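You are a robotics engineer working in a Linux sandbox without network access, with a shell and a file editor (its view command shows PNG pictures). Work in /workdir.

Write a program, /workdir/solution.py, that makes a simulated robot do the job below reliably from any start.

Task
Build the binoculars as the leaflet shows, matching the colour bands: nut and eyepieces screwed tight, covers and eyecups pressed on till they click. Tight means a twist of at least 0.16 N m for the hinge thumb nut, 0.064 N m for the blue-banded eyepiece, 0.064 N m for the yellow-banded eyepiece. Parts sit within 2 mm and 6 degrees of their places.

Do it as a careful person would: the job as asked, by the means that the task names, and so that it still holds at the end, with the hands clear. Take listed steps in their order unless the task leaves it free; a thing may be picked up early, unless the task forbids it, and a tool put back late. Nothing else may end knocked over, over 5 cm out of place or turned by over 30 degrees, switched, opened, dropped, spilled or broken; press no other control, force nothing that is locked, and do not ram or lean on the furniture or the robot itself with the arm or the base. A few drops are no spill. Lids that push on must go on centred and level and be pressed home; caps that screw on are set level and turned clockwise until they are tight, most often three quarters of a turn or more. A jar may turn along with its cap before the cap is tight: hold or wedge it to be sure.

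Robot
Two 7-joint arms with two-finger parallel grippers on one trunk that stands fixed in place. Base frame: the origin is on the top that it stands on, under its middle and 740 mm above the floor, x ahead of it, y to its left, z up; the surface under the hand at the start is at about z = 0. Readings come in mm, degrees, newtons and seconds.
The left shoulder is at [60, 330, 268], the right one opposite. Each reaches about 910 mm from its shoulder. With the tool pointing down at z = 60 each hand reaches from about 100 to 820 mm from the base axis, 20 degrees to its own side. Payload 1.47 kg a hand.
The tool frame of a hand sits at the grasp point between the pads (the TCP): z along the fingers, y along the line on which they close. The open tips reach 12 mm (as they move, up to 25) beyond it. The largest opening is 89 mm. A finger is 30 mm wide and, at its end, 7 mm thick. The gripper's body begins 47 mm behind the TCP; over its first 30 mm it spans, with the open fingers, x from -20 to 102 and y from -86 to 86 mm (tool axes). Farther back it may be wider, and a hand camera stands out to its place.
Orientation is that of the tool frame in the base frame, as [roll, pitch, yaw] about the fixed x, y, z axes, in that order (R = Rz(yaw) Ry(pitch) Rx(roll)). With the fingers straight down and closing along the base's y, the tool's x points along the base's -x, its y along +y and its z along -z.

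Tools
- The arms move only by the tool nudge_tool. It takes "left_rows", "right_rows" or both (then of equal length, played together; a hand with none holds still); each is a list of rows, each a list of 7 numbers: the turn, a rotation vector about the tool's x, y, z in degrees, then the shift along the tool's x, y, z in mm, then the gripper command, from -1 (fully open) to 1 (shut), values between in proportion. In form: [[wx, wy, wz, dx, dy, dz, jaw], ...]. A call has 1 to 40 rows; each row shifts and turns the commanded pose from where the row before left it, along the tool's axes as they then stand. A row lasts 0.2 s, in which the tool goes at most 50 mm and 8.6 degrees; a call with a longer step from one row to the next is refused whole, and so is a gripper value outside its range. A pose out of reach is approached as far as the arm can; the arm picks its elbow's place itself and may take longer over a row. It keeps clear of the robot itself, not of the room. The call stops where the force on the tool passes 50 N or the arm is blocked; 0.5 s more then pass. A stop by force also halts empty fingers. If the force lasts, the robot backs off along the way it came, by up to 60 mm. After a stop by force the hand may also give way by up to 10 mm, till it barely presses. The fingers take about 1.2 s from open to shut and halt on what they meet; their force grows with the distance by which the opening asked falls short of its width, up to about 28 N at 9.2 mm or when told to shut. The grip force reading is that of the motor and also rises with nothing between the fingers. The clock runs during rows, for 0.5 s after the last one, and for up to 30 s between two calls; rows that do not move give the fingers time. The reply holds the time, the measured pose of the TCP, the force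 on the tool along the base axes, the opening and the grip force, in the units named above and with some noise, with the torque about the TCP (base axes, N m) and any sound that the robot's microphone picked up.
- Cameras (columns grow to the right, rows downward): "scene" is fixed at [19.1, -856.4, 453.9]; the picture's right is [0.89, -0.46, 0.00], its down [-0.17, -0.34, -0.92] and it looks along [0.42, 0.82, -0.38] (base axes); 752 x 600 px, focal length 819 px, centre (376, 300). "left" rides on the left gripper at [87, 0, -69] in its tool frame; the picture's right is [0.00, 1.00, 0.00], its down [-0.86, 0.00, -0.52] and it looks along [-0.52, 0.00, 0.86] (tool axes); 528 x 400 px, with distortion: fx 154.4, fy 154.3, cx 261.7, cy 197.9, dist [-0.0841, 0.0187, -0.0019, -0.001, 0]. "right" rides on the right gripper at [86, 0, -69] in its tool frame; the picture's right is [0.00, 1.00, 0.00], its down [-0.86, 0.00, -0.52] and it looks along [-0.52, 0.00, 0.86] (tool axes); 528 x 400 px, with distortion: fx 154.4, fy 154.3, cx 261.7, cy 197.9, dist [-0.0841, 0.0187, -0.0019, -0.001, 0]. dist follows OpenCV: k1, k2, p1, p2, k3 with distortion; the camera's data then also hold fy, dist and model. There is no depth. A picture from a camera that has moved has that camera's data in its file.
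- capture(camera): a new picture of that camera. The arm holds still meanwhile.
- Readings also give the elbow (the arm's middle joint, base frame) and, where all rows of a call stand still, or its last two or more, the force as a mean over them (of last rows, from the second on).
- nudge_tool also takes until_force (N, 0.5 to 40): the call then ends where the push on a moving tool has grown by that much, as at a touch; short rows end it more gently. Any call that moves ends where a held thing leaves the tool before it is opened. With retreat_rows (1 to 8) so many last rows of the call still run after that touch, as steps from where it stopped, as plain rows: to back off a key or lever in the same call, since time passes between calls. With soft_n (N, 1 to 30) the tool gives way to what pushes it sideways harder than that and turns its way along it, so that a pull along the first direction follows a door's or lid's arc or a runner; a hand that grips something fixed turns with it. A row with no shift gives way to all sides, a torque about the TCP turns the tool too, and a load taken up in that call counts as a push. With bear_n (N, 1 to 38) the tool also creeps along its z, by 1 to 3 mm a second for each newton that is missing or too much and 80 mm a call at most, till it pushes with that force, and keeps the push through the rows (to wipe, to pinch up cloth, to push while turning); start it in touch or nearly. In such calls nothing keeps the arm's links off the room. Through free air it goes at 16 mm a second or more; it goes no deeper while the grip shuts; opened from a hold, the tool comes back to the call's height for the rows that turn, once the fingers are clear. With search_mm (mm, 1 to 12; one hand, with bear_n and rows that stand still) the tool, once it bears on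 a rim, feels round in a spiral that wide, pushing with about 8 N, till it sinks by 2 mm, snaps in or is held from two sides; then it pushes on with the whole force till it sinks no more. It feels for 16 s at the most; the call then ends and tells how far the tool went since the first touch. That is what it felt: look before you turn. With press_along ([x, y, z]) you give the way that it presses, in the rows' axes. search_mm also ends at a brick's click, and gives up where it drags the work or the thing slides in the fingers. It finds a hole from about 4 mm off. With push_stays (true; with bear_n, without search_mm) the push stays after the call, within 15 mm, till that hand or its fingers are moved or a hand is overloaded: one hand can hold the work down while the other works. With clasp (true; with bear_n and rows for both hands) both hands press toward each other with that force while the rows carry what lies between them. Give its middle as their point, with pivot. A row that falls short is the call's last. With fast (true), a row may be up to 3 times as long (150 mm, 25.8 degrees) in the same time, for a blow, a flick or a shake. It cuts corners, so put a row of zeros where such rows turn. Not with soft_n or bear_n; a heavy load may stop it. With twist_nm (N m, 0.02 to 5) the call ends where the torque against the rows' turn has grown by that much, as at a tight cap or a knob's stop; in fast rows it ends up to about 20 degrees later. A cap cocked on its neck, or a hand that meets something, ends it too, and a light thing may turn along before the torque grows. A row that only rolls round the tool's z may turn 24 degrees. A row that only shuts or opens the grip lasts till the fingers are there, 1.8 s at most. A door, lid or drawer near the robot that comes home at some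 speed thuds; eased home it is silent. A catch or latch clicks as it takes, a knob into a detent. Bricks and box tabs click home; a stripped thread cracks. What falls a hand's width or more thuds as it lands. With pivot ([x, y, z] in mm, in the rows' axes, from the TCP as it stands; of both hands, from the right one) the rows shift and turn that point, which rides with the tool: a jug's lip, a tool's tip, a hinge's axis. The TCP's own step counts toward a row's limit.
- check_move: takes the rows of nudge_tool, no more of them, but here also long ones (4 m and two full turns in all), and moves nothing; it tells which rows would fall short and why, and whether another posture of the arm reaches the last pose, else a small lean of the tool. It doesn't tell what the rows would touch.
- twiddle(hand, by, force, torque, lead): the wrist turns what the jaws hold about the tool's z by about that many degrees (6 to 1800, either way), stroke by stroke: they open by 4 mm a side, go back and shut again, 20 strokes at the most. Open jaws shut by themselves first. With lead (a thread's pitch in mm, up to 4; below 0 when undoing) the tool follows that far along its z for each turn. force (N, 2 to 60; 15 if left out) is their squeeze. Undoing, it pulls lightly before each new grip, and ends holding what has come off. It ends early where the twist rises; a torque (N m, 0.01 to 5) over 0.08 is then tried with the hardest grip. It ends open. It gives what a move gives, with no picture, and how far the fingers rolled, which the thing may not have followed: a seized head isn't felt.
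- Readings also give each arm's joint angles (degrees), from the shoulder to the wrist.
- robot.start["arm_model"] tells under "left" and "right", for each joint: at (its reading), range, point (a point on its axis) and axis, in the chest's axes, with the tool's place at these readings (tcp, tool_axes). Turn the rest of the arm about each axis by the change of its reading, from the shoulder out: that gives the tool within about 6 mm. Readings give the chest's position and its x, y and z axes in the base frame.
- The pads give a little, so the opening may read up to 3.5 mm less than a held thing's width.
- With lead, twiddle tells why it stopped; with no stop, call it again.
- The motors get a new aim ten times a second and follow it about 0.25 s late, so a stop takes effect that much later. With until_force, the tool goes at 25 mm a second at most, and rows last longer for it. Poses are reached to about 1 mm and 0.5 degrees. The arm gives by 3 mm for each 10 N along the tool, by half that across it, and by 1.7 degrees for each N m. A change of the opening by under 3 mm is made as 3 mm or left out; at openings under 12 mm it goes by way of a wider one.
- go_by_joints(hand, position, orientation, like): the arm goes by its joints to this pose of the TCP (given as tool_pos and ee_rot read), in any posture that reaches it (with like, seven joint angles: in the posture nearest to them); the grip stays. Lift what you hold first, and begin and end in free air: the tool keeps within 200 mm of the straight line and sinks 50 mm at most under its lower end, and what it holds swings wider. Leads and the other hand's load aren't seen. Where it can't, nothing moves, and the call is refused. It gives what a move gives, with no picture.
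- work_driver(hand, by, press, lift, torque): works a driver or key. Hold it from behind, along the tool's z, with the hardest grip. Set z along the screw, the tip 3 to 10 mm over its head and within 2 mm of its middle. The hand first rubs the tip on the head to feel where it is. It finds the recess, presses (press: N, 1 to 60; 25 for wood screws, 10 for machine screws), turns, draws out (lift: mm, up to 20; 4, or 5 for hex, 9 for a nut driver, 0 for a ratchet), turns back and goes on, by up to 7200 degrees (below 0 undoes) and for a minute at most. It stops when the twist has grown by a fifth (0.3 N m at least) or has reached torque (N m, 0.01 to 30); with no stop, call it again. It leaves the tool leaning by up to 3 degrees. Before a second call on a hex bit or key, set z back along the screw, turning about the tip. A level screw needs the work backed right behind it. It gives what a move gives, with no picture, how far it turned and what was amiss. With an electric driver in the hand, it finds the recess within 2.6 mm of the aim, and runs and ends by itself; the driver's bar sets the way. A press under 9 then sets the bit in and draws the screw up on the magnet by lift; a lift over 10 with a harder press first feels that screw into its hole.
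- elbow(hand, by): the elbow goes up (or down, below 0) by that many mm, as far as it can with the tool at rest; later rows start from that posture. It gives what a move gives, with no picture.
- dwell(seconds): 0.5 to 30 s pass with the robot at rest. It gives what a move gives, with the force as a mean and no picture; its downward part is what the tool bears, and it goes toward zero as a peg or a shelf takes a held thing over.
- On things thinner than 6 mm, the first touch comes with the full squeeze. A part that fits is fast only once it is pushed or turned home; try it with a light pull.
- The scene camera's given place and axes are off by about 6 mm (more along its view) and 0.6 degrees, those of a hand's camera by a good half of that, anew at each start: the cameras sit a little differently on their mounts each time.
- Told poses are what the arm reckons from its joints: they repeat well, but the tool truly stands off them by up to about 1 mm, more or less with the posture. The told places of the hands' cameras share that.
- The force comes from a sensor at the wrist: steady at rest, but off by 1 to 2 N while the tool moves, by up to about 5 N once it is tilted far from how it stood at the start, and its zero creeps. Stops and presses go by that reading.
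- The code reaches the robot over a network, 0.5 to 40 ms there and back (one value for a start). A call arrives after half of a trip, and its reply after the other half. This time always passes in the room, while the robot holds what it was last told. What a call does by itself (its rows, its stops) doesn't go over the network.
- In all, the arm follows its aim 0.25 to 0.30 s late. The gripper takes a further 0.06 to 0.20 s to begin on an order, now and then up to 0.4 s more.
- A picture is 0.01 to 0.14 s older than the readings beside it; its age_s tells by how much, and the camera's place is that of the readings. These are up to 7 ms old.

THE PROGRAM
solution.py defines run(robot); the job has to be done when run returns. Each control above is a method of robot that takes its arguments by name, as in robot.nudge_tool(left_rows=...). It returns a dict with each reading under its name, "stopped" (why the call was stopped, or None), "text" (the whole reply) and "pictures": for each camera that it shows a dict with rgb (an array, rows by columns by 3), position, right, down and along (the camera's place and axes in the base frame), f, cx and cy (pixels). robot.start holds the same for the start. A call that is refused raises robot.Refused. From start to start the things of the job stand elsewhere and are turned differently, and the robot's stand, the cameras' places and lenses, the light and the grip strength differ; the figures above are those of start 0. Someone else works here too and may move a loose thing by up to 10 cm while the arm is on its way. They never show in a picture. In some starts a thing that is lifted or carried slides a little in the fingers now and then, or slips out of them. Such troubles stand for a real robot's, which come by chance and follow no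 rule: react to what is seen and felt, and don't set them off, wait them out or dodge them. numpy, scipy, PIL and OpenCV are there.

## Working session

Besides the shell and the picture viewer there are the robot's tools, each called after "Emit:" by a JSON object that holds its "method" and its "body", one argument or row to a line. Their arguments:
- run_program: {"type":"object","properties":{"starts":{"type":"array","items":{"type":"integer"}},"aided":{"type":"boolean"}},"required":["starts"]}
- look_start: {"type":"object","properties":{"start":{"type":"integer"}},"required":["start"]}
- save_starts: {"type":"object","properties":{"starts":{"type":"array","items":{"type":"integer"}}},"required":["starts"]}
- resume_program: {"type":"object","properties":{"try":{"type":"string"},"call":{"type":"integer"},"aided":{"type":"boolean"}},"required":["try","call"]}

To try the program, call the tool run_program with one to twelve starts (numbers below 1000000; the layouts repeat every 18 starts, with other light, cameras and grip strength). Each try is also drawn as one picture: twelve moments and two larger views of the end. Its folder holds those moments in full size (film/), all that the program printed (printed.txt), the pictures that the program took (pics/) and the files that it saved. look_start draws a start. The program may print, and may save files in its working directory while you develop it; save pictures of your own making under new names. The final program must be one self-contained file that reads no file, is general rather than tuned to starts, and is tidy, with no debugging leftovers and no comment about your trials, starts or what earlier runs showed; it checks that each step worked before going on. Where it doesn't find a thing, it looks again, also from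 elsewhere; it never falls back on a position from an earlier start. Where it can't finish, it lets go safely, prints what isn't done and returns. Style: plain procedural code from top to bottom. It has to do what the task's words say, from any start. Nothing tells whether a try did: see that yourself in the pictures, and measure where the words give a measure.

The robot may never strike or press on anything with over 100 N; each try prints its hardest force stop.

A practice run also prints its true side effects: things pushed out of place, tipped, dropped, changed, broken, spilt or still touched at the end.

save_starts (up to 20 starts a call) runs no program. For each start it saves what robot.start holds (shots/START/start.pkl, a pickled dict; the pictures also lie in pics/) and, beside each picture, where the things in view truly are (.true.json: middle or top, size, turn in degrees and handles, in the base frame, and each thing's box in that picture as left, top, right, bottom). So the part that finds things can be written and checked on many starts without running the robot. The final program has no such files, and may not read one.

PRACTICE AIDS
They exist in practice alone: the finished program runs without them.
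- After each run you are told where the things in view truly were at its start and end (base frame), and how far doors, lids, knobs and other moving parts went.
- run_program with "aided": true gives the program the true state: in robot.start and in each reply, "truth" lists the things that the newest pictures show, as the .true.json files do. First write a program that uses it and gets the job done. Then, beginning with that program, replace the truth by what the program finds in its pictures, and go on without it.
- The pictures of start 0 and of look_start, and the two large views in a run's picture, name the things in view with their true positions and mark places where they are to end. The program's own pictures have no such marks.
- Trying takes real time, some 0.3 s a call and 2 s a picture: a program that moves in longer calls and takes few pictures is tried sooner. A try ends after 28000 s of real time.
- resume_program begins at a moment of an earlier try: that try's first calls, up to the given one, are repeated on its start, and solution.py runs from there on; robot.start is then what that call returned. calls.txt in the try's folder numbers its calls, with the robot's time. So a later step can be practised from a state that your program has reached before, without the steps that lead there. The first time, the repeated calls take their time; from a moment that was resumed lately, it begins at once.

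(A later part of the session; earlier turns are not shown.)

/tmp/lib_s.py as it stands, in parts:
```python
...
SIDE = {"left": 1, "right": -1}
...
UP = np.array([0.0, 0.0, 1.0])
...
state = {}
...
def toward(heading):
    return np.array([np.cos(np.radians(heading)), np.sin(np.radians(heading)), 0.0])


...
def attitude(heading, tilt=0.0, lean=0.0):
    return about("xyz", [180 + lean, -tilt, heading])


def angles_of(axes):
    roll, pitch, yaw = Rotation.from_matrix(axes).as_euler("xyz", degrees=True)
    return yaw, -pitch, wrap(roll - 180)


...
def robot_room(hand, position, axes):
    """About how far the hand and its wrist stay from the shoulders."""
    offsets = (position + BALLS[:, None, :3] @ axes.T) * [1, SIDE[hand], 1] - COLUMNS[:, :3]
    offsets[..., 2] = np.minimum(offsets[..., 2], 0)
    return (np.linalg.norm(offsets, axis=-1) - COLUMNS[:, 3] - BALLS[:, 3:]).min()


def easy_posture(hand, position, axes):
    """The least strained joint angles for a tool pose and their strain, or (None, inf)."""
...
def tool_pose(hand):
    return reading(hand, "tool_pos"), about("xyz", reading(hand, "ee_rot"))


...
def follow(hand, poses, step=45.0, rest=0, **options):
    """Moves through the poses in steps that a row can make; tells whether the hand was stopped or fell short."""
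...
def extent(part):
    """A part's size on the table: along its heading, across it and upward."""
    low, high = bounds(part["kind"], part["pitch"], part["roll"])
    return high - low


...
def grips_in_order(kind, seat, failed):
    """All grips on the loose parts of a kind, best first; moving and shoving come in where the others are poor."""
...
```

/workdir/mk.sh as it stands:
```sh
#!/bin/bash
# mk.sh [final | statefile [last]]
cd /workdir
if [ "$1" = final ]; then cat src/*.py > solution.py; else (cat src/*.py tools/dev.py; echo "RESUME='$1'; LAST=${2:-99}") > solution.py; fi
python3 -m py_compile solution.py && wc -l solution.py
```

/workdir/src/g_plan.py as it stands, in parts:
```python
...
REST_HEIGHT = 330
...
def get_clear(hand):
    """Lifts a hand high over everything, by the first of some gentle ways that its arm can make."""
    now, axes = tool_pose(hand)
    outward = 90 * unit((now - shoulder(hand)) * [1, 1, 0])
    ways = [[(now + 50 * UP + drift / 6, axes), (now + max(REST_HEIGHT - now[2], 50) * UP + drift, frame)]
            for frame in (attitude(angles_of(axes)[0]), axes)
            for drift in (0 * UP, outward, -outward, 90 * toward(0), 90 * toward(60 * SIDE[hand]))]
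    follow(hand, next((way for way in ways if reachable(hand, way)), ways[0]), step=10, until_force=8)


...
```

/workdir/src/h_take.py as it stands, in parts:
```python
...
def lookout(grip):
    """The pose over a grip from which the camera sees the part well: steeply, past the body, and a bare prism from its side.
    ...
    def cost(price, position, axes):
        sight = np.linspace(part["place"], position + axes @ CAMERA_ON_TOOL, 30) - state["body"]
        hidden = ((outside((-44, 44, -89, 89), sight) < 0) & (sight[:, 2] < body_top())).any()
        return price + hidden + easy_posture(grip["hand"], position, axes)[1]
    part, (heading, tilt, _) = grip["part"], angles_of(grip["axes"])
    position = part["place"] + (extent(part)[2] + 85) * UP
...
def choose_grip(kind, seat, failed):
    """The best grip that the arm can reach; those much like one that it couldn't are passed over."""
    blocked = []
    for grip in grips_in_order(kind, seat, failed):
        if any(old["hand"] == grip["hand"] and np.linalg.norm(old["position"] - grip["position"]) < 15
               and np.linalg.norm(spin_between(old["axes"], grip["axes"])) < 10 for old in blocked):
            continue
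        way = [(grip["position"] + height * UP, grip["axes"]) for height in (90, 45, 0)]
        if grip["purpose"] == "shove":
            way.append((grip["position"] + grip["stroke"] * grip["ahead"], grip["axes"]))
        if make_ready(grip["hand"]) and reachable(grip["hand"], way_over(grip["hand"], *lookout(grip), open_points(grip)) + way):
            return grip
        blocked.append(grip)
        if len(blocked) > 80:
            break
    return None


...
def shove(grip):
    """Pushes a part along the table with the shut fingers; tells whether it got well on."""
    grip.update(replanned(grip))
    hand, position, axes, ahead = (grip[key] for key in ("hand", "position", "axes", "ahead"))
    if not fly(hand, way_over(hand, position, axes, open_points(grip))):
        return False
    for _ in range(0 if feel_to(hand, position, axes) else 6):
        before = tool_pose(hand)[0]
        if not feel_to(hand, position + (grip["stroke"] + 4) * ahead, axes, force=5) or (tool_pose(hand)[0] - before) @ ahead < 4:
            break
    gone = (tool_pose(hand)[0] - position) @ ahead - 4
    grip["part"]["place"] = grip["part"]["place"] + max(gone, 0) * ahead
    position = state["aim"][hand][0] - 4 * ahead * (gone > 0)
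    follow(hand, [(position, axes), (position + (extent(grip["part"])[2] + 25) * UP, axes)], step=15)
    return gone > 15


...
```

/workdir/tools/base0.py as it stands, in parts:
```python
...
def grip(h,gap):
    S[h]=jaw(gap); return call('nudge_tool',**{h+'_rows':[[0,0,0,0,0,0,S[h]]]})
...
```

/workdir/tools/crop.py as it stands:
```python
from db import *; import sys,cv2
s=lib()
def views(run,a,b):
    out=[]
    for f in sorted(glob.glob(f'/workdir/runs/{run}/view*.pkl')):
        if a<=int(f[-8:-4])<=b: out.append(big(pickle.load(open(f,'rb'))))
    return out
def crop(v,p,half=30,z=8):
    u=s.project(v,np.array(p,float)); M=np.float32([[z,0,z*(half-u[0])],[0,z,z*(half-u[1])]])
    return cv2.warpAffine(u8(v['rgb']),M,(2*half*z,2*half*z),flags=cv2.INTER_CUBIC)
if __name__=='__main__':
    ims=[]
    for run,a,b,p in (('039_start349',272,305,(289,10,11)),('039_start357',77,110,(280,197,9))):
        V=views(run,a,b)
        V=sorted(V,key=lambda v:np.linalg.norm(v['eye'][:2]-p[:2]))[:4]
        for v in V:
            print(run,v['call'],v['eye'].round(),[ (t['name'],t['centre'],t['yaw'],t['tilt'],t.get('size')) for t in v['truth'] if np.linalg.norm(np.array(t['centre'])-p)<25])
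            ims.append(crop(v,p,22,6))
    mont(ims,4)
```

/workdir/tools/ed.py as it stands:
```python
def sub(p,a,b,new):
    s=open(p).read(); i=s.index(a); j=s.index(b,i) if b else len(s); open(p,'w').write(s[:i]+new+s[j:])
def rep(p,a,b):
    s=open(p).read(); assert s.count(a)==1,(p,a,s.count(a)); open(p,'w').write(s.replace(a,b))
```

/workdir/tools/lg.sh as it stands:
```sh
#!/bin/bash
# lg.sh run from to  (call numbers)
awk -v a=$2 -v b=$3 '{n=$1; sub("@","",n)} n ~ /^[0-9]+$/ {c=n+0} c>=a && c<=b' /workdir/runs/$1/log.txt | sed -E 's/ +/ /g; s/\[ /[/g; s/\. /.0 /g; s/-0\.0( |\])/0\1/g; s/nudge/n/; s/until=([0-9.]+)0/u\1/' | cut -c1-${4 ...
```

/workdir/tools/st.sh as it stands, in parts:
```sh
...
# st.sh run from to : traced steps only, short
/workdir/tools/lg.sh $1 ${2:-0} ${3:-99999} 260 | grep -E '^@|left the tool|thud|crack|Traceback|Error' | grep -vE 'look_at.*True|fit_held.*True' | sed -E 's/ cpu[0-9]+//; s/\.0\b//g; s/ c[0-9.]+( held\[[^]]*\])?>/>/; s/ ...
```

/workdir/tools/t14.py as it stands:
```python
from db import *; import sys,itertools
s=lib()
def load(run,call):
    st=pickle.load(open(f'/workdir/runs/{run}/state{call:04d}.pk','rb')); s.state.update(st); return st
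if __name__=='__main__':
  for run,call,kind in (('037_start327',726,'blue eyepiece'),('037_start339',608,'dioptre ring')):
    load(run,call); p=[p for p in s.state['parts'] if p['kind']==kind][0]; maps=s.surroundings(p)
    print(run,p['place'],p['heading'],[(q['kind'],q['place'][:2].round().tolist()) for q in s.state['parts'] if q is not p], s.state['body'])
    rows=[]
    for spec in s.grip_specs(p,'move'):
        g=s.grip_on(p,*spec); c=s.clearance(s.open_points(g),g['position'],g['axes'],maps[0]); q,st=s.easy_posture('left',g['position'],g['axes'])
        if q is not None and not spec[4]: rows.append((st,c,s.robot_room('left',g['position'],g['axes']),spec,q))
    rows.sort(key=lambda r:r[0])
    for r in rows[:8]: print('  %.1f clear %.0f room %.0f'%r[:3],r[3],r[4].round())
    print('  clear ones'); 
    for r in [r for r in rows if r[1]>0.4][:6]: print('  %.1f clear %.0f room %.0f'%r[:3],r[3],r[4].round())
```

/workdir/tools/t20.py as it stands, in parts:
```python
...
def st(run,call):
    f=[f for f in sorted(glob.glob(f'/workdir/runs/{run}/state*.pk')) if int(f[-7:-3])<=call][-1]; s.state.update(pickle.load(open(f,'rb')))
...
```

```bash
cd /workdir; awk '/ 790 1490s/{f=1} f{print; n++} n>20{exit}' runs/042_start393/log.txt | cut -c1-260
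```

```text
      790 1490s r nudge24 until=5.00 [133.3 263.8  31.5] [-44.9 -30.   27.9] F [-0.5  0.5 -1.1] M [0.1, -0.07, -0.05] gap 0.0 STOP stopped in row 3 (right hand): the force on the tool changed by as muc
      791 1490s r nudge4 [129.9 261.1  36.3] [-44.9 -30.   28. ] F [-0.6  0.8 -1.3] M [0.08, -0.07, -0.05] gap 0.0 
@791 1490s shove <right shove dioptre ring [149.3 299.2] 0 spec[270 -30  28   2  45] c5.4> -> True cpu0
      SHORT right row 1, 2 (row 1: the arm would meet the robot's body; short by 88.0 mm and 0.0 degrees; another posture of the arm reaches the last pose)
      SHORT right row 1, 2, 3, 4 (row 1: the arm would meet the robot's body; short by 68.0 mm and 0.0 degrees; another posture of the arm reaches the last pose)
      SHORT right row 1, 2 (row 1: the arm would meet the robot's body; short by 50.0 mm and 0.0 degrees; no clear posture reaches the last pose from here; it does with the tool turned by [30.0, 0.0, 0.0] degrees about
      SHORT right row 1, 2 (row 1: the arm would meet the robot's body; short by 52.0 mm and 0.0 degrees; no clear posture reaches the last pose from here)
      SHORT right row 1, 2 (row 1: the arm would meet the robot's body; short by 52.0 mm and 0.0 degrees; another posture of the arm reaches the last pose)
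      SHORT right row 1, 2 (row 1: the arm would meet the robot's body; short by 52.0 mm and 0.0 degrees; another posture of the arm reaches the last pose)
      SHORT right row 1, 2 (row 1: the arm would meet the robot's body; short by 52.0 mm and 0.0 degrees; another posture of the arm reaches the last pose)
      SHORT right row 1, 2 (row 1: the arm would meet the robot's body; short by 50.0 mm and 0.0 degrees; another posture of the arm reaches the last pose)
      SHORT right row 1, 2 (row 1: the arm would meet the robot's body; short by 52.0 mm and 0.0 degrees; no clear posture reaches the last pose from here)
      SHORT right row 1, 2 (row 1: the arm would meet the robot's body; short by 52.0 mm and 0.0 degrees; another posture of the arm reaches the last pose)
      SHORT right row 1, 2 (row 1: the arm would meet the robot's body; short by 52.0 mm and 0.0 degrees; another posture of the arm reaches the last pose)
      SHORT right row 1, 2 (row 1: the arm would meet the robot's body; short by 52.0 mm and 0.0 degrees; another posture of the arm reaches the last pose)
      804 1495s r nudge31 until=8.00 [129.9 261.1  36.1] [-44.9 -30.   27.9] F [-0.4  0.6 -1.4] M [0.11, -0.05, -0.03] gap 0.0 
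@804 1495s get_clear right -> None cpu0
      SHORT right row 1, 2 (row 1: the arm would meet the robot's body; short by 89.0 mm and 0.0 degrees; another posture of the arm reaches the last pose)
      SHORT right row 1, 2, 3, 4 (row 1: the arm would meet the robot's body; short by 68.0 mm and 0.0 degrees; another posture of the arm reaches the last pose)
      SHORT right row 1, 2 (row 1: the arm would meet the robot's body; short by 50.0 mm and 0.0 degrees; no clear posture reaches the last pose from here; it does with the tool turned by [30.0, 0.0, 0.0] degrees about
      SHORT right row 1, 2 (row 1: the arm would meet the robot's body; short by 52.0 mm and 0.0 degrees; no clear posture reaches the last pose from here)
```

View /workdir/runs/042_start393/film.png

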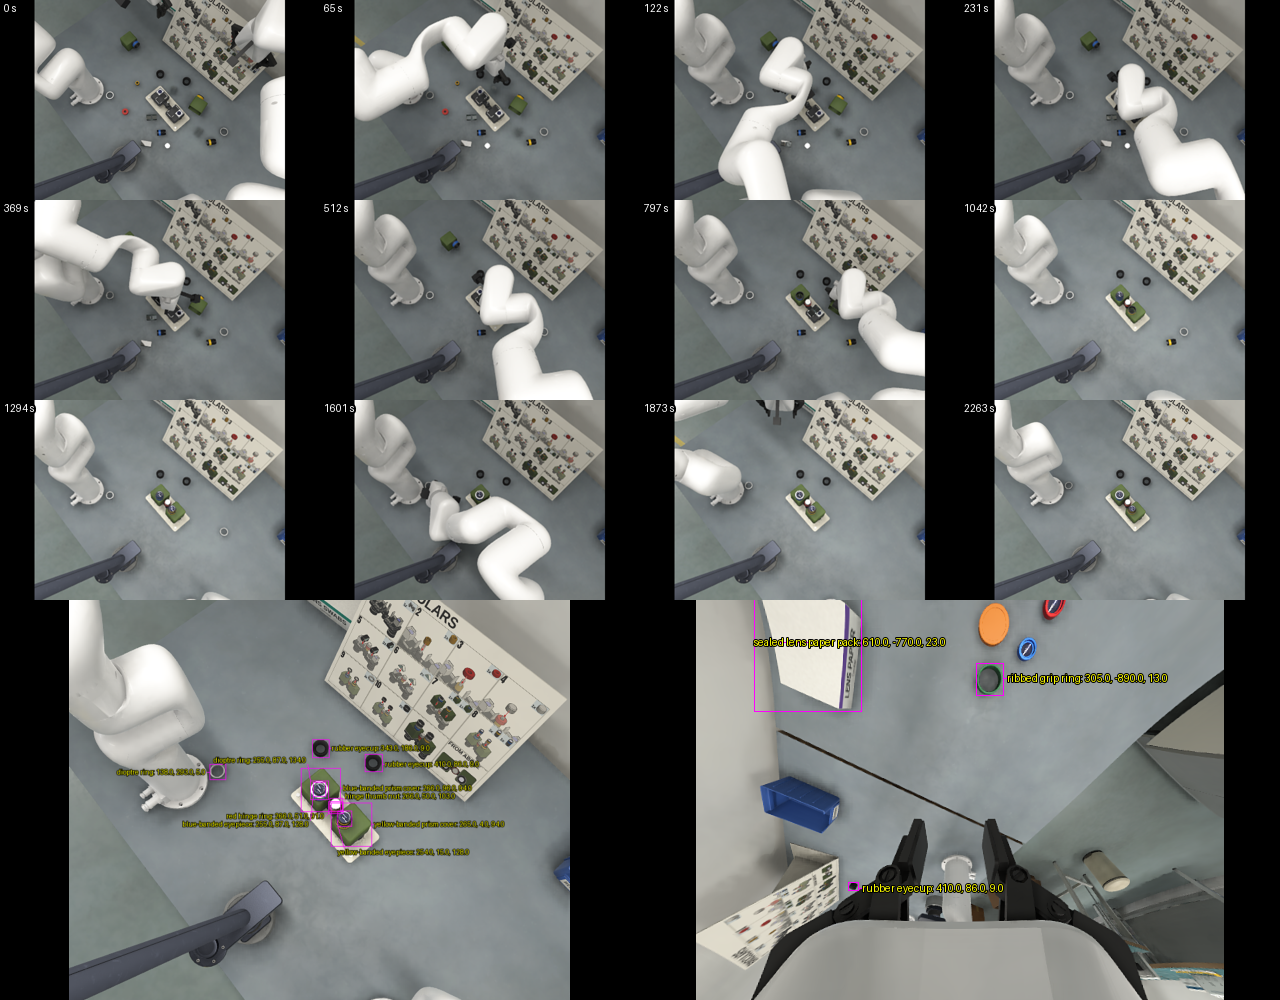

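```bash
cd /workdir; sed -n 811,822p runs/042_start393/log.txt | cut -c1-250; cat tools/t20.py; cat tools/plan2.py | head -30
```

```text
      SHORT right row 21 (row 21: the arm would meet the robot's body; short by 10.0 mm and 7.0 degrees; another posture of the arm reaches the last pose)
      SHORT right row 19, 20, 21, 22, 23 (row 19: the arm would meet the robot's body; short by 15.0 mm and 9.0 degrees; another posture of the arm reaches the last pose)
      SHORT right row 19, 20, 21, 22, 23, 24 (row 19: the arm would meet the robot's body; short by 15.0 mm and 9.0 degrees; another posture of the arm reaches the last pose)
      SHORT right row 19, 20, 21 (row 19: the arm would meet the robot's body; short by 15.0 mm and 9.0 degrees; another posture of the arm reaches the last pose)
      SHORT right row 19, 20 (row 19: the arm would meet the robot's body; short by 15.0 mm and 9.0 degrees; another posture of the arm reaches the last pose)
      SHORT right row 19, 20, 21, 22, 23, 24 (row 19: the arm would meet the robot's body; short by 15.0 mm and 9.0 degrees; another posture of the arm reaches the last pose)
      SHORT right row 19, 20, 21 (row 19: the arm would meet the robot's body; short by 15.0 mm and 9.0 degrees; another posture of the arm reaches the last pose)
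      SHORT right row 17 (row 17: the arm would meet the robot's body; short by 15.0 mm and 8.0 degrees; another posture of the arm reaches the last pose)
@710 1332s choose_grip dioptre ring [-11. -36. 129.] [0] -> <right shove dioptre ring [114.5 254.3] 0 spec[270 -30  28   2  45] c5.4> cpu3
      711 1337s r nudge1 [254.1  85.5 208.5] [89.7 -0.  -0.1] F [-0.5  0.2 -1. ] M [-0.02, -0.09, 0.03] gap 0.0 
      712 1344s r nudge32 [112.8 209.5  91.6] [-45.1 -30.4  27.9] F [-0.8  0.5 -0.9] M [0.08, -0.11, -0.06] gap 0.0 q [ 44  26  50 139  41 -25  92] 
     truth look_at dioptre ring [115.0, 254.0, 5.0] -51.0 0 in tool [18.  12.9 94.8]
from crop import *
import t14
def st(run,call):
    f=[f for f in sorted(glob.glob(f'/workdir/runs/{run}/state*.pk')) if int(f[-7:-3])<=call][-1]; s.state.update(pickle.load(open(f,'rb')))
if __name__=='__main__':
  st('041_start375',919); v=views('041_start375',919,919)[0]; print(s.identify(v['grip']['part'],[s.with_slopes(v)],20))
  for c in (643,647):
    st('041_start374',c); v=s.with_slopes(views('041_start374',c,c)[0]); p=v['grip']['part']; t=dict(p,place=np.array([374,98,0.]),heading=98)
    for q,r in ((t,1),(p,5),(p,20)):
        m=s.measure(q,[v],r,12); print(c,r,m['place'],m['heading'],m['support'])
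from db import *; import time,sys
from multiprocessing import Pool
def one(L):
    s=lib(); F=pickle.load(open('/workdir/v/found2.pkl','rb'))[L]
    parts=[dict(p,pitch=90*p['lying'],roll=(p['roll']+270)%360*p['lying']) if 'lying' in p else p for p in F[2]]
    s.state.update(body=F[0],leaflet=F[1],parts=parts,furniture=F[3],fitted=[],pin={h:(F[0],0.) for h in s.SIDE})
    out=[]
    for kind,seat,_ in s.STEPS:
        seat=np.array(seat,float); t=time.process_time(); gen=s.grips_in_order(kind,seat,[]); g=next(gen,None); t=time.process_time()-t
        if g is None: out.append(f'{L} {kind} NONE'); p=[p for p in s.state['parts'] if p['kind']==kind][0]
        else:
            p=g['part']
            if g['cost']>2.75 or 1.5<g['cost']<2.2: out.append(f"{L} {kind} {p['place'][:2].round()} h{p['heading']%360:.0f}: {g['hand'][0]} {g['purpose']} {g['spec']} c{g['cost']:.1f} {g.get('stroke','')} room{s.robot_room(g['hand'],g['position'],g['axes']):.0f} {t:.0f}s".replace('np.float64',''))
        s.state['parts']=[q for q in s.state['parts'] if q is not p]
        s.state['fitted'].append({"kind": kind, "place": F[0]+seat-(s.THREADS[kind][1] if kind in s.THREADS else 0)*s.UP,"pitch":0,"roll":0,"heading":90*(kind=="bare prism")})
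    return out
if __name__=='__main__':
    with Pool(8) as P:
        for o in P.map(one,range(18)):
            for l in o: print(l)
```

```bash
cd /workdir/tools; cat > t25.py <<'EOF'
from t20 import *
import itertools
st('042_start393',701)
seat=np.array([-11,-36,129.])
for g in itertools.islice(s.grips_in_order('dioptre ring',seat,[]),45):
    lo=s.lookout(g)
    print(g['hand'][0],g['purpose'],np.array(g['spec']),'c%.1f'%g['cost'],g['position'].round(),'room%.0f'%s.robot_room(g['hand'],g['position'],g['axes']),'r%.0f'%np.linalg.norm(g['position'][:2]-[60,330]),'look',lo[0].round(),np.round(s.angles_of(lo[1])),g.get('stroke',''))
EOF
python3 t25.py | cut -c1-150 | head -30
```

```text
r move [300.  -30.    0.    1.5   7. ] c4.2 [119. 246.  30.] room50 r103 look [114. 254.  94.] [-60. -30.   0.] 
r shove [ 90 -30   0   2 225] c4.6 [144. 267.  30.] room52 r105 look [114. 254.  94.] [-45. -30.   0.] 80
r shove [ 90 -30 -15   2 225] c4.6 [148. 271.  32.] room54 r106 look [114. 254.  94.] [-45. -30.   0.] 80
r shove [270 -30 -15   2  45] c4.6 [ 97. 220.  32.] room53 r116 look [114. 254.  94.] [-45. -30.   0.] 115
r shove [270 -30   0   2  45] c4.6 [102. 225.  30.] room57 r113 look [114. 254.  94.] [-45. -30.   0.] 115
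r move [300.  -30.    0.    1.5   0. ] c4.6 [116. 252.  30.] room45 r96 look [114. 254.  94.] [-60. -30.   0.] 
r shove [ 90 -30  15   2 225] c4.7 [149. 272.  32.] room51 r106 look [114. 254.  94.] [-45. -30.   0.] 80
r shove [270 -30  15   2  45] c4.7 [ 97. 221.  32.] room65 r116 look [114. 254.  94.] [-45. -30.   0.] 115
r move [330.  -30.    0.    1.5   7. ] c4.9 [123. 250.  30.] room48 r102 look [114. 254.  94.] [-30. -30.   0.] 
r shove [270 -30  28   2  45] c5.4 [ 94. 218.  31.] room75 r117 look [113. 209.  74.] [-45. -30.  28.] 115
r shove [ 0  0 28  2 45] c5.5 [ 96. 219.  28.] room57 r116 look [138. 231.  74.] [45. -0. 28.] 115
r shove [180   0  28   2 225] c5.5 [149. 273.  28.] room51 r106 look [138. 231.  74.] [45. -0. 28.] 80
r shove [ 90 -30 -28   2 225] c5.5 [151. 275.  31.] room53 r106 look [160. 256.  74.] [-45. -30. -28.] 80
r shove [180 -15  28   2 225] c5.6 [153. 277.  30.] room52 r107 look [149. 242.  74.] [ 45. -15.  28.] 80
r shove [  0 -15  28   2  45] c5.6 [ 99. 223.  30.] room51 r114 look [149. 242.  74.] [ 45. -15.  28.] 115
r shove [180 -30 -28   2  45] c5.6 [ 96. 220.  31.] room75 r116 look [116. 209.  74.] [-135.  -30.  -28.] 115
r shove [180  15  28   2 225] c5.6 [146. 269.  31.] room49 r105 look [126. 220.  74.] [45. 15. 28.] 80
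r shove [ 0 15 28  2 45] c5.7 [ 93. 217.  31.] room64 r118 look [126. 220.  74.] [45. 15. 28.] 115
r shove [  0 -15 -28   2 225] c5.7 [146. 270.  30.] room49 r105 look [126. 220.  74.] [-135.  -15.  -28.] 80
r shove [180 -15 -28   2  45] c5.7 [ 92. 216.  30.] room65 r119 look [126. 220.  74.] [-135.  -15.  -28.] 115
r shove [180 -30  28   2 225] c5.7 [149. 273.  31.] room55 r106 look [160. 253.  74.] [ 45. -30.  28.] 80
r shove [  0   0 -28   2 225] c5.8 [149. 273.  28.] room51 r106 look [138. 231.  74.] [-135.   -0.  -28.] 80
r shove [180   0 -28   2  45] c5.8 [ 96. 219.  28.] room57 r116 look [138. 231.  74.] [-135.   -0.  -28.] 115
r shove [  0  15 -28   2 225] c6.1 [152. 276.  31.] room52 r107 look [149. 242.  74.] [-135.   15.  -28.] 80
r shove [180  15 -28   2  45] c6.1 [ 99. 223.  31.] room51 r114 look [149. 242.  74.] [-135.   15.  -28.] 115
r shove [  0  45 -28   2 225] c6.1 [148. 272.  31.] room64 r106 look [169. 262.  74.] [-135.   45.  -28.] 80
r shove [  0  30 -28   2 225] c6.1 [148. 272.  32.] room55 r106 look [160. 253.  74.] [-135.   30.  -28.] 80
l shove [  0  45 -28   2 225] c6.2 [148. 272.  31.] room67 r106 look [169. 262.  74.] [-135.   45.  -28.] 80
```

```bash
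cd /workdir; cat > /tmp/p3.py <<'EOF'
import sys; sys.path.insert(0,'/workdir/tools')
from ed import *
g='/workdir/src/g_plan.py'; h='/workdir/src/h_take.py'
rep(h,'''        return price + hidden + easy_posture(grip["hand"], position, axes)[1]
''','''        return price + hidden + (robot_room(grip["hand"], position, axes) < 25) + easy_posture(grip["hand"], position, axes)[1]
''')
rep(h,'for height in (90, 45, 0)]','for height in (70, 35, 0)]')
rep(h,'''    position = state["aim"][hand][0] - 4 * ahead * (gone > 0)
    follow(hand, [(position, axes), (position + (extent(grip["part"])[2] + 25) * UP, axes)], step=15)
''','''    position = position * [1, 1, 0] + tool_pose(hand)[0] * UP
    follow(hand, [(position, axes), (position + (extent(grip["part"])[2] + 25) * UP, axes)], step=15)
''')
sub(g,'    ways = [[(now + 50 * UP + drift / 6, axes)','    follow(hand, next((way','''    drifts = (0 * UP, outward, -outward, 90 * toward(0), 90 * toward(60 * SIDE[hand]))
    ways = [[(now + first, axes), (now + max(REST_HEIGHT - now[2], 50) * UP + drift, frame)]
            for frame in (attitude(angles_of(axes)[0]), axes) for drift in drifts for first in [50 * UP + drift / 6]]
    ways += [[(now + drift / 3, axes), (now + drift + 120 * UP, axes)] for drift in drifts[1:]]
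''')
rep(g,'''[[(now + first, axes), (now + max(REST_HEIGHT - now[2], 50) * UP + drift, frame)]
            for frame in (attitude(angles_of(axes)[0]), axes) for drift in drifts for first in [50 * UP + drift / 6]]''','''[[(now + 50 * UP + drift / 6, axes), (now + max(REST_HEIGHT - now[2], 50) * UP + drift, frame)]
            for frame in (attitude(angles_of(axes)[0]), axes) for drift in drifts]''')
EOF
python3 /tmp/p3.py; ./mk.sh /workdir/runs/042_start393/state0701.pk 13; grep -n "def get_clear" -A12 src/g_plan.py; grep -E "^ *70[0-2] " runs/042_start393/calls.txt
```

```text
1730 solution.py
72:def get_clear(hand):
73-    """Lifts a hand high over everything, by the first of some gentle ways that its arm can make."""
74-    now, axes = tool_pose(hand)
75-    outward = 90 * unit((now - shoulder(hand)) * [1, 1, 0])
76-    drifts = (0 * UP, outward, -outward, 90 * toward(0), 90 * toward(60 * SIDE[hand]))
77-    ways = [[(now + 50 * UP + drift / 6, axes), (now + max(REST_HEIGHT - now[2], 50) * UP + drift, frame)]
78-            for frame in (attitude(angles_of(axes)[0]), axes) for drift in drifts]
79-    ways += [[(now + drift / 3, axes), (now + drift + 120 * UP, axes)] for drift in drifts[1:]]
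80-    follow(hand, next((way for way in ways if reachable(hand, way)), ways[0]), step=10, until_force=8)
81-
82-
83-def rest_pose(hand, side):
84-    """A high pose to one side of the shoulder, in which the arm can change its posture with the hand all but still."""
700 1331.0 s nudge_tool
701 1332.4 s nudge_tool
702 1334.5 s check_move
```

Emit:
{"method": "resume_program", "body": {
  "try": "042_start393",
  "call": 701,
  "aided": true
}}

```text
start 393: the program ran to its end; ended at 1422 s after 57 calls; force stops 0; side effects: none; picture: runs/043_start393/film.png
truly, at the start (base frame, mm): hinge collar middle [240.0, 219.0, 7.0], turned -105.0 degrees; red hinge ring middle [120.0, 154.0, 5.0], turned 21.0 degrees; mounted prism middle [190.0, 62.0, 10.0], turned -37.0 degrees; bare prism middle [339.0, 93.0, 10.0], turned 34.0 degrees; dioptre ring middle [115.0, 254.0, 5.0], turned -51.0 degrees; mounted prism middle [103.0, -7.0, 10.0], turned -49.0 degrees; bare prism middle [298.0, -111.0, 10.0], turned 10.0 degrees; dioptre ring middle [380.0, -179.0, 5.0], turned 86.0 degrees; hinge thumb nut middle [163.0, -70.0, 7.0], turned 126.0 degrees; blue-banded prism cover middle [334.0, 382.0, 29.0], turned -68.0 degrees; blue-banded eyepiece middle [179.0, -14.0, 12.0], turned -36.0 degrees; rubber eyecup middle [343.0, 186.0, 9.0], turned 142.0 degrees; yellow-banded prism cover middle [376.0, -26.0, 29.0], turned 37.0 degrees; yellow-banded eyepiece middle [309.0, -175.0, 12.0], turned -31.0 degrees; rubber eyecup middle [410.0, 86.0, 9.0], turned -149.0 degrees; binocular leaflet middle [577.0, 111.0, 133.0], turned -84.0 degrees
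truly, at the end (base frame, mm): hinge collar middle [266.0, 50.0, 79.0], turned -15.0 degrees; red hinge ring middle [266.0, 50.0, 91.0], turned 96.0 degrees; mounted prism middle [265.0, 14.0, 73.0], turned -180.0 degrees; bare prism middle [275.0, 4.0, 93.0], turned -89.0 degrees; dioptre ring middle [255.0, 14.0, 134.0], turned 9.0 degrees; mounted prism middle [264.0, 86.0, 73.0], turned 180.0 degrees; bare prism middle [274.0, 95.0, 93.0], turned 89.0 degrees; dioptre ring middle [254.0, 86.0, 134.0], turned -108.0 degrees; hinge thumb nut middle [265.0, 50.0, 103.0], turned 156.0 degrees; blue-banded prism cover middle [265.0, 96.0, 94.0], turned -90.0 degrees; blue-banded eyepiece middle [254.0, 86.0, 128.0], turned -76.0 degrees; rubber eyecup middle [343.0, 186.0, 9.0], turned 142.0 degrees; yellow-banded prism cover middle [266.0, 4.0, 94.0], turned -90.0 degrees; yellow-banded eyepiece middle [255.0, 14.0, 128.0], turned 13.0 degrees; rubber eyecup middle [410.0, 86.0, 9.0], turned -149.0 degrees; binocular body middle [265.0, 50.0, 57.0], turned -90.0 degrees
```

```bash
cd /workdir; grep -lE "crack" runs/042_*/log.txt; for r in 378 379 380 381 382 383 385 386 387 392 395; do echo "== $r"; grep -E "^@|thud|pop|left the tool" runs/042_start$r/log.txt | grep -E "False|None cpu|thud|heard.*pop|left the tool|shove|comes_off|grip_again" | grep -vE "push |take_stock \[14\].*@1[0-9]{2} |choose_grip" | sed -E 's/ cpu[0-9]+//; s/\.0\b//g; s/ c[0-9.]+( held\[[^]]*\])?>.*->/> ->/; s/ F \[.*gap/ gap/' | cut -c1-135 | tail -n +2 | head -24; done
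```

```text
== 378
      707 1252s r nudge8 [305.5 -14.7 182.9] [90.2  0.1 -0.3] gap 22.5 q [ -9 -20  58 135  20  57 -54] STOP stopped in row 8 (right han
      748 1308s r nudge6 [306.2 -86.6 182.8] [90.   0.3  0.1] gap 23.5 STOP stopped in row 6 (right hand): the held thing left the tool
== 379
      424 812s l nudge4 [315.5  46.5 133.4] [40.8 -0.   0. ] gap 39.6 STOP stopped in row 4 (left hand): the held thing left the tool; 
      788 1415s r nudge6 [305.2  36.3 182.5] [90.3 -0.   0. ] gap 24 STOP stopped in row 6 (right hand): the held thing left the tool; 
      846 1486s r nudge4 [304.5 -36.9 201.8] [-90.   -0.    0.1] gap 23.7 STOP stopped in row 3 (right hand): the held thing left the t
== 380
@67 154s get_clear right -> None
@123 275s take_stock [14] -> None
@164 376s take <right seat red ring [ 433.9 -379.9] 0 spec[45.   0.   0.   1.5  0. ]> -> False
@166 387s get_clear right -> None
@200 449s take_stock [14] -> None
      567 1094s l nudge4 [316.3  -4.6 156.6] [41.2  0.2  0. ] gap 44.8 STOP stopped in row 3 (left hand): the held thing left the tool;
      601 1142s l nudge17 [163.7 -69.4 110.8] [-75.7 -11.5   0. ] gap 2 q [ 67   7   9 127  -1  57   1] STOP stopped in row 5 (left han
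@601 1142s put_down <left turn yellow cover [160.2 -59.7] -76 spec[  0 -30   0  13  -3]> -> False
@603 1151s get_clear left -> None
@637 1214s take_stock [14] -> None
      701 1345s l nudge4 [316.6 -95.8 133.3] [-41.2   0.2  -0.1] gap 45.2 STOP stopped in row 4 (left hand): the held thing left the to
      954 1758s r nudge8 [305.7 -13.6 182.8] [90.1 -0.  -0.2] gap 24 q [-45  42 108 133 -43  70  -4] STOP stopped in row 8 (right hand)
      1025 1868s l nudge4 [305.2 -85.1 183.5] [-90.1  -0.    0.1] gap 24 STOP stopped in row 1 (left hand): the held thing left the too
== 381
@515 949s take <left turn blue eyepiece [499.2 419.8] -165 spec[  0.  -30.    0.    2.6   9. ]> -> False
@517 958s get_clear left -> None
@554 1029s take_stock [14] -> None
@767 1435s look_at <left shove dioptre ring [312.3 -75.5] 0 spec[270 -30   0   2   0]> -> True
@773 1445s shove <left shove dioptre ring [329.8 -75.5] 0 spec[270 -30   0   2   0]> -> True
@777 1452s look_at <left shove dioptre ring [327.6 -74.1] 0 spec[270 -30   0   2   0]> -> True
@786 1466s shove <left shove dioptre ring [360.6 -74.1] 0 spec[270 -30   0   2   0]> -> True
@790 1474s look_at <left shove dioptre ring [357.8 -70.4] 0 spec[270 -30   0   2   0]> -> True
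@797 1485s shove <left shove dioptre ring [382.5 -70.4] 0 spec[270 -30   0   2   0]> -> True
== 382
      469 896s r nudge5 [316.1 -96.4 132.9] [139.1  -0.1   0.1] gap 44.5 STOP stopped in row 5 (right hand): the held thing left the to
      843 1539s l nudge4 [304.6 -84.9 201.3] [-89.9  -0.    0. ] gap 24.1 STOP stopped in row 3 (left hand): the held thing left the to
== 383
@211 437s take <left seat mounted prism [521.6 179.1] 3 spec[90.   0.   0.  10.5  6. ]> -> False
@213 448s get_clear left -> None
@247 515s take_stock [14] -> None
      462 911s l nudge4 [315.6 -53.2 153. ] [40.9  0.1  0. ] gap 45 STOP stopped in row 3 (left hand): the held thing left the tool; th
      540 1040s r nudge4 [ 315.2 -146.1  153.4] [139.4  -0.1  -0.1] gap 44 STOP stopped in row 3 (right hand): the held thing left the 
      812 1490s l nudge4 [305.3 -62.1 204.5] [-90.1  -0.    0. ] gap 23.6 STOP stopped in row 3 (left hand): the held thing left the to
      862 1562s r nudge4 [ 303.5 -137.2  202.3] [-90.    0.1  -0.1] gap 23.6 STOP stopped in row 3 (right hand): the held thing left th
== 385
@237 493s feel_in <right seat mounted prism [ 392.2 -343. ] 4 spec[90.   0.   0.  10.5 -6. ]> -> False
@238 495s comes_off <right seat mounted prism [ 392.2 -343. ] 4 spec[90.   0.   0.  10.5 -6. ]> -> True
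@238 495s fit_held <right seat mounted prism [ 392.2 -343. ] 4 spec[90.   0.   0.  10.5 -6. ]> -> False
      564 1068s r nudge7 [217.6 -43.7 132. ] [-40.9   0.1   0. ] gap 44.3 STOP stopped in row 2 (right hand): the held thing left the t
@778 1477s take <right seat eyecup [132.2 157.3] 0 spec[90  0  0  4  0]> -> False
@780 1488s get_clear right -> None
@816 1563s take_stock [14] -> None
      867 1639s l nudge4 [204.5  36.3 205.6] [-89.8   0.1   0.1] gap 23.9 STOP stopped in row 3 (left hand): the held thing left the to
      910 1703s r nudge8 [204.8 -36.9 182.3] [89.8 -0.1  0.2] gap 23.9 q [-49  51 122 145 -44  74  11] STOP stopped in row 8 (right han
== 386
@94 176s fit_held <right seat collar [241.2 367.4] 0 spec[240.    0.    0.    1.5   0. ]> -> False
@129 194s put_down <right seat collar [241.2 367.4] 0 spec[240.    0.    0.    1.5   0. ]> -> False
@140 195s get_clear right -> None
@153 197s get_clear right -> None
@166 198s get_clear right -> None
@179 200s get_clear right -> None
@192 201s get_clear right -> None
@226 264s take_stock [14] -> None
@449 668s get_clear right -> None
@483 730s take_stock [14] -> None
@570 930s get_clear right -> None
@603 989s take_stock [14] -> None
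      840 1462s l nudge18 [ 162.2 -203.2  113.4] [-47.7  -4.4   0.2] gap 15.5 q [ 32  37  55 103 -32  62  52] STOP stopped in row 6 (le
@840 1462s put_down <left turn yellow cover [ 137.5 -166.3] 323 spec[  0 -30   0  13  -3]> -> False
@842 1471s get_clear left -> None
@878 1546s take_stock [14] -> None
== 387
      463 866s l nudge5 [317.2  -5.7 132.8] [40.9  0.1  0.3] gap 44.8 STOP stopped in row 1 (left hand): the held thing left the tool; 
      776 1407s l nudge6 [304.5 -14.3 182.6] [-89.9  -0.   -0.1] gap 24.4 STOP stopped in row 6 (left hand): the held thing left the to
      821 1472s r nudge4 [305.1 -87.  198.4] [90.  -0.1  0.1] gap 24.1 STOP stopped in row 3 (right hand): the held thing left the tool
== 392
@245 465s take <left move mounted prism [391.7  39.3] 175 spec[180.   0.   0.  10.   0.]> -> False
@247 476s get_clear left -> None
@281 540s take_stock [14] -> None
@368 716s look_at <left shove bare prism [374.7  98.7] 98 spec[270   0   0  11  90]> -> True
@372 728s shove <left shove bare prism [374.7 177.1] 98 spec[270   0   0  11  90]> -> True
      496 944s r nudge4 [315.4  94.9 155.5] [41.   0.1  0.1] gap 44.8 STOP stopped in row 3 (right hand): the held thing left the tool;
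      561 1065s l nudge5 [316.3   2.8 132.8] [-41.   -0.1   0. ] gap 45.2 STOP stopped in row 5 (left hand): the held thing left the to
      836 1523s r nudge4 [304.5  13.6 201.8] [-90.    0.1   0. ] gap 23.6 STOP stopped in row 3 (right hand): the held thing left the t
== 395
@368 719s take <left seat blue cover [520.3 479.5] -72 spec[90  0  0 21  0]> -> False
@370 728s get_clear left -> None
@404 793s take_stock [14] -> None
      445 878s l nudge4 [316.4  96.1 132.5] [41.   0.1  0. ] gap 45.1 STOP stopped in row 4 (left hand): the held thing left the tool; 
      828 1540s l nudge4 [305.5  14.1 198.8] [-89.9  -0.    0.1] gap 23.2 STOP stopped in row 3 (left hand): the held thing left the to
```

```bash
cd /workdir; f(){ echo "== $1"; tools/lg.sh 042_start$1 $2 $3 260 | grep -v "choose_grip" | sed -E 's/ M \[[^]]*\]//; s/ in tool.*//; s/stopped in row//' | cut -c1-150; }; f 380 159 164; f 381 510 515; f 383 206 211; f 385 771 778; f 392 240 245; f 395 363 368
```

```text
== 380
 159 368s r n1 [294.8 -736.6 330.2] [-60.0 0.1 -0.2] F [0.2 -0.1 0.0 ] gap 39.6 
 160 372s r n18 [434.2 -379.0 96.1] [45.1 0.1 0.0 ] F [0.2 -0.3 0.0 ] gap 39.6 q [-29 -5 22 146 3 38 -55] 
 truth look_at red hinge ring [434.0, -379.0, 5.0] -117.0 0
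@161 372s look_at <right seat red ring [433.9 -379.8] 0 spec[45.0 0.0 0.0 1.5 0.0 ] c0.3> -> True cpu0
 looked <red ring [433.9 -379.8] 0 fit0.99 sup0.68>
 162 374s r n3 [433.5 -379.2 87.1] [45.0 0.1 0.1] F [0.2 -0.3 0.2] gap 39.6 
 163 376s r n4 u4.0 [434.1 -379.5 52.8] [45.0 0.1 0.1] F [0.2 -0.3 0.0 ] gap 39.6 
 truth take red hinge ring [446.0, -282.0, 5.0] -119.0 0
 measured <red ring [433.9 -379.9] 0 fit0.99 sup0.35>
@164 376s take <right seat red ring [433.9 -379.9] 0 spec[45.0 0.0 0.0 1.5 0.0 ] c0.3> -> False cpu0
== 381
 510 943s l n3 u4.0 [488.7 417.1 71.0 ] [-164.9 -30.0 -0.1] F [0.3 -0.1 0.6] gap 36.0 
 truth take blue-banded eyepiece [500.0, 419.0, 12.0] -75.0 90
 measured <blue eyepiece [499.2 419.8] -165 fit0.94 sup0.65 p90 r270>
 512 945s l n4 u4.0 [488.4 416.1 60.3] [-164.8 -29.8 -0.6] F [0.3 0.2 0.6] gap 36.0 
 513 946s l n10 u4.0 [488.4 414.9 54.3] [-165.0 -29.6 -1.2] F [0.2 0.0 0.7] gap 36.0 
 514 947s l n1 [488.4 414.9 54.4] [-165.0 -29.7 -1.1] F [0.1 0.1 0.7] gap 36.0 
 515 949s l n5 [488.5 415.4 109.9] [-165.0 -29.7 -1.1] F [0.4 0.1 0.3] gap 36.0 
@515 949s take <left turn blue eyepiece [499.2 419.8] -165 spec[0.0 -30.0 0.0 2.6 9.0 ] c0.9> -> False cpu0
== 383
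 206 427s l n1 [316.8 -99.5 180.1] [-89.9 0.1 -0.1] F [-0.3 -0.2 -0.1] gap 53.6 
 207 434s l n28 [522.7 178.7 105.1] [94.5 -0.2 -0.2] F [-0.5 -0.3 -0.1] gap 53.6 q [9 13 9 123 -3 44 114] 
 truth look_at mounted prism [523.0, 179.0, 10.0] -175.0 0
@208 434s look_at <left seat mounted prism [522.1 179.3] 6 spec[90.0 0.0 0.0 10.5 6.0 ] c0.4> -> True cpu1
 looked <mounted prism [522.1 179.3] 6 fit0.91 sup0.60>
 209 435s l n3 [521.1 185.1 85.8] [96.0 0.2 0.0 ] F [-0.4 -0.5 0.0 ] gap 53.6 
 210 437s l n3 u4.0 [521.4 185.0 61.8] [96.0 0.2 0.0 ] F [-0.3 -0.2 0.1] gap 53.6 
 truth take mounted prism [489.0, 137.0, 10.0] -174.0 0
 measured <mounted prism [521.6 179.1] 3 fit0.91 sup0.37>
@211 437s take <left seat mounted prism [521.6 179.1] 3 spec[90.0 0.0 0.0 10.5 6.0 ] c0.4> -> False cpu0
== 385
 771 1464s r go_by0 [294.7 -737.4 330.0 ] [-59.9 -0.2 0.0 ] F [0.7 0.0 0.5] gap 27.9 q [-74 -2 14 102 0 80 0] 
 773 1465s r n1 [294.8 -737.4 330.0 ] [-59.9 -0.2 0.0 ] F [0.8 0.0 0.4] gap 46.8 
 774 1474s r n39 [135.5 157.8 99.3] [89.7 -0.2 -0.2] F [0.8 0.1 0.4] gap 46.8 q [22 30 64 120 -35 52 16] 
 truth look_at rubber eyecup [133.0, 159.0, 9.0] 153.0 0
@775 1474s look_at <right seat eyecup [132.3 157.4] 0 spec[90 0 0 4 0] c0.4> -> True cpu0
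 looked <eyecup [132.3 157.4] 0 fit0.98 sup0.73>
 776 1475s r n3 [132.3 157.7 86.9] [89.7 -0.2 -0.2] F [0.9 0.3 0.4] gap 46.8 
 777 1477s r n3 u4.0 [132.4 157.6 60.3] [89.7 -0.2 -0.2] F [0.7 0.2 0.5] gap 46.8 
 truth take rubber eyecup [75.0, 168.0, 9.0] 140.0 0
 measured <eyecup [132.2 157.3] 0 fit0.98 sup0.38>
@778 1477s take <right seat eyecup [132.2 157.3] 0 spec[90 0 0 4 0] c0.4> -> False cpu0
== 392
 240 456s l n1 [295.1 736.9 330.1] [60.1 0.2 0.1] F [-0.2 0.1 -0.1] gap 34.4 
 241 462s l n29 [390.1 38.4 107.1] [-6.3 0 -0.1] F [-0.2 0.5 0.0 ] gap 34.4 q [-13 8 55 133 -10 43 42] 
 truth look_at mounted prism [391.0, 39.0, 10.0] 173.0 0
@242 462s look_at <left move mounted prism [392.1 39.5] 175 spec[180.0 0.0 0.0 10.0 0.] c2.6> -> True cpu1
 looked <mounted prism [392.1 39.5] 175 fit0.89 sup0.40>
 243 464s l n3 [392.3 38.9 87.1] [-5.8 0.1 -0.1] F [-0.1 0.5 0.2] gap 34.4 
 244 465s l n3 u4.0 [392.0 39.6 63.3] [-5.8 0.1 -0.1] F [-0.2 0.5 0.2] gap 34.4 
 truth take bare prism [374.0, 98.0, 10.0] -82.0 0
 measured <mounted prism [391.7 39.3] 175 fit0.89 sup0.24>
@245 465s take <left move mounted prism [391.7 39.3] 175 spec[180.0 0.0 0.0 10.0 0.] c2.6> -> False cpu0
== 395
 363 713s l n1 [294.6 736.7 330.0 ] [60.0 0.1 0.0 ] F [0.2 0.3 0.3] gap 70.1 
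 364 716s l n14 [520.5 479.8 156.1] [18.3 0 0.3] F [-0.1 0.2 0.5] gap 70.1 q [-33 8 15 120 -3 52 3] 
 truth look_at blue-banded prism cover [520.0, 480.0, 36.0] -162.0 0
@365 716s look_at <left seat blue cover [520.3 479.6] -72 spec[90 0 0 21 0] c0.4> -> True cpu1
 looked <blue cover [520.3 479.6] -72 fit0.91 sup0.59>
 366 718s l n3 [520.9 479.7 106.3] [17.8 -0.2 0.0 ] F [0.0 0.1 0.5] gap 70.1 
 367 719s l n1 u4.0 [520.1 479.8 109.2] [17.8 -0.2 0.0 ] F [-0.1 0.4 0.4] gap 70.1 
 truth take blue-banded prism cover [436.0, 485.0, 36.0] -171.0 0
 measured <blue cover [520.3 479.5] -72 fit0.91 sup0.30>
@368 719s take <left seat blue cover [520.3 479.5] -72 spec[90 0 0 21 0] c0.4> -> False cpu0
```

```bash
cd /workdir; ./mk.sh
```

```text
1730 solution.py
```

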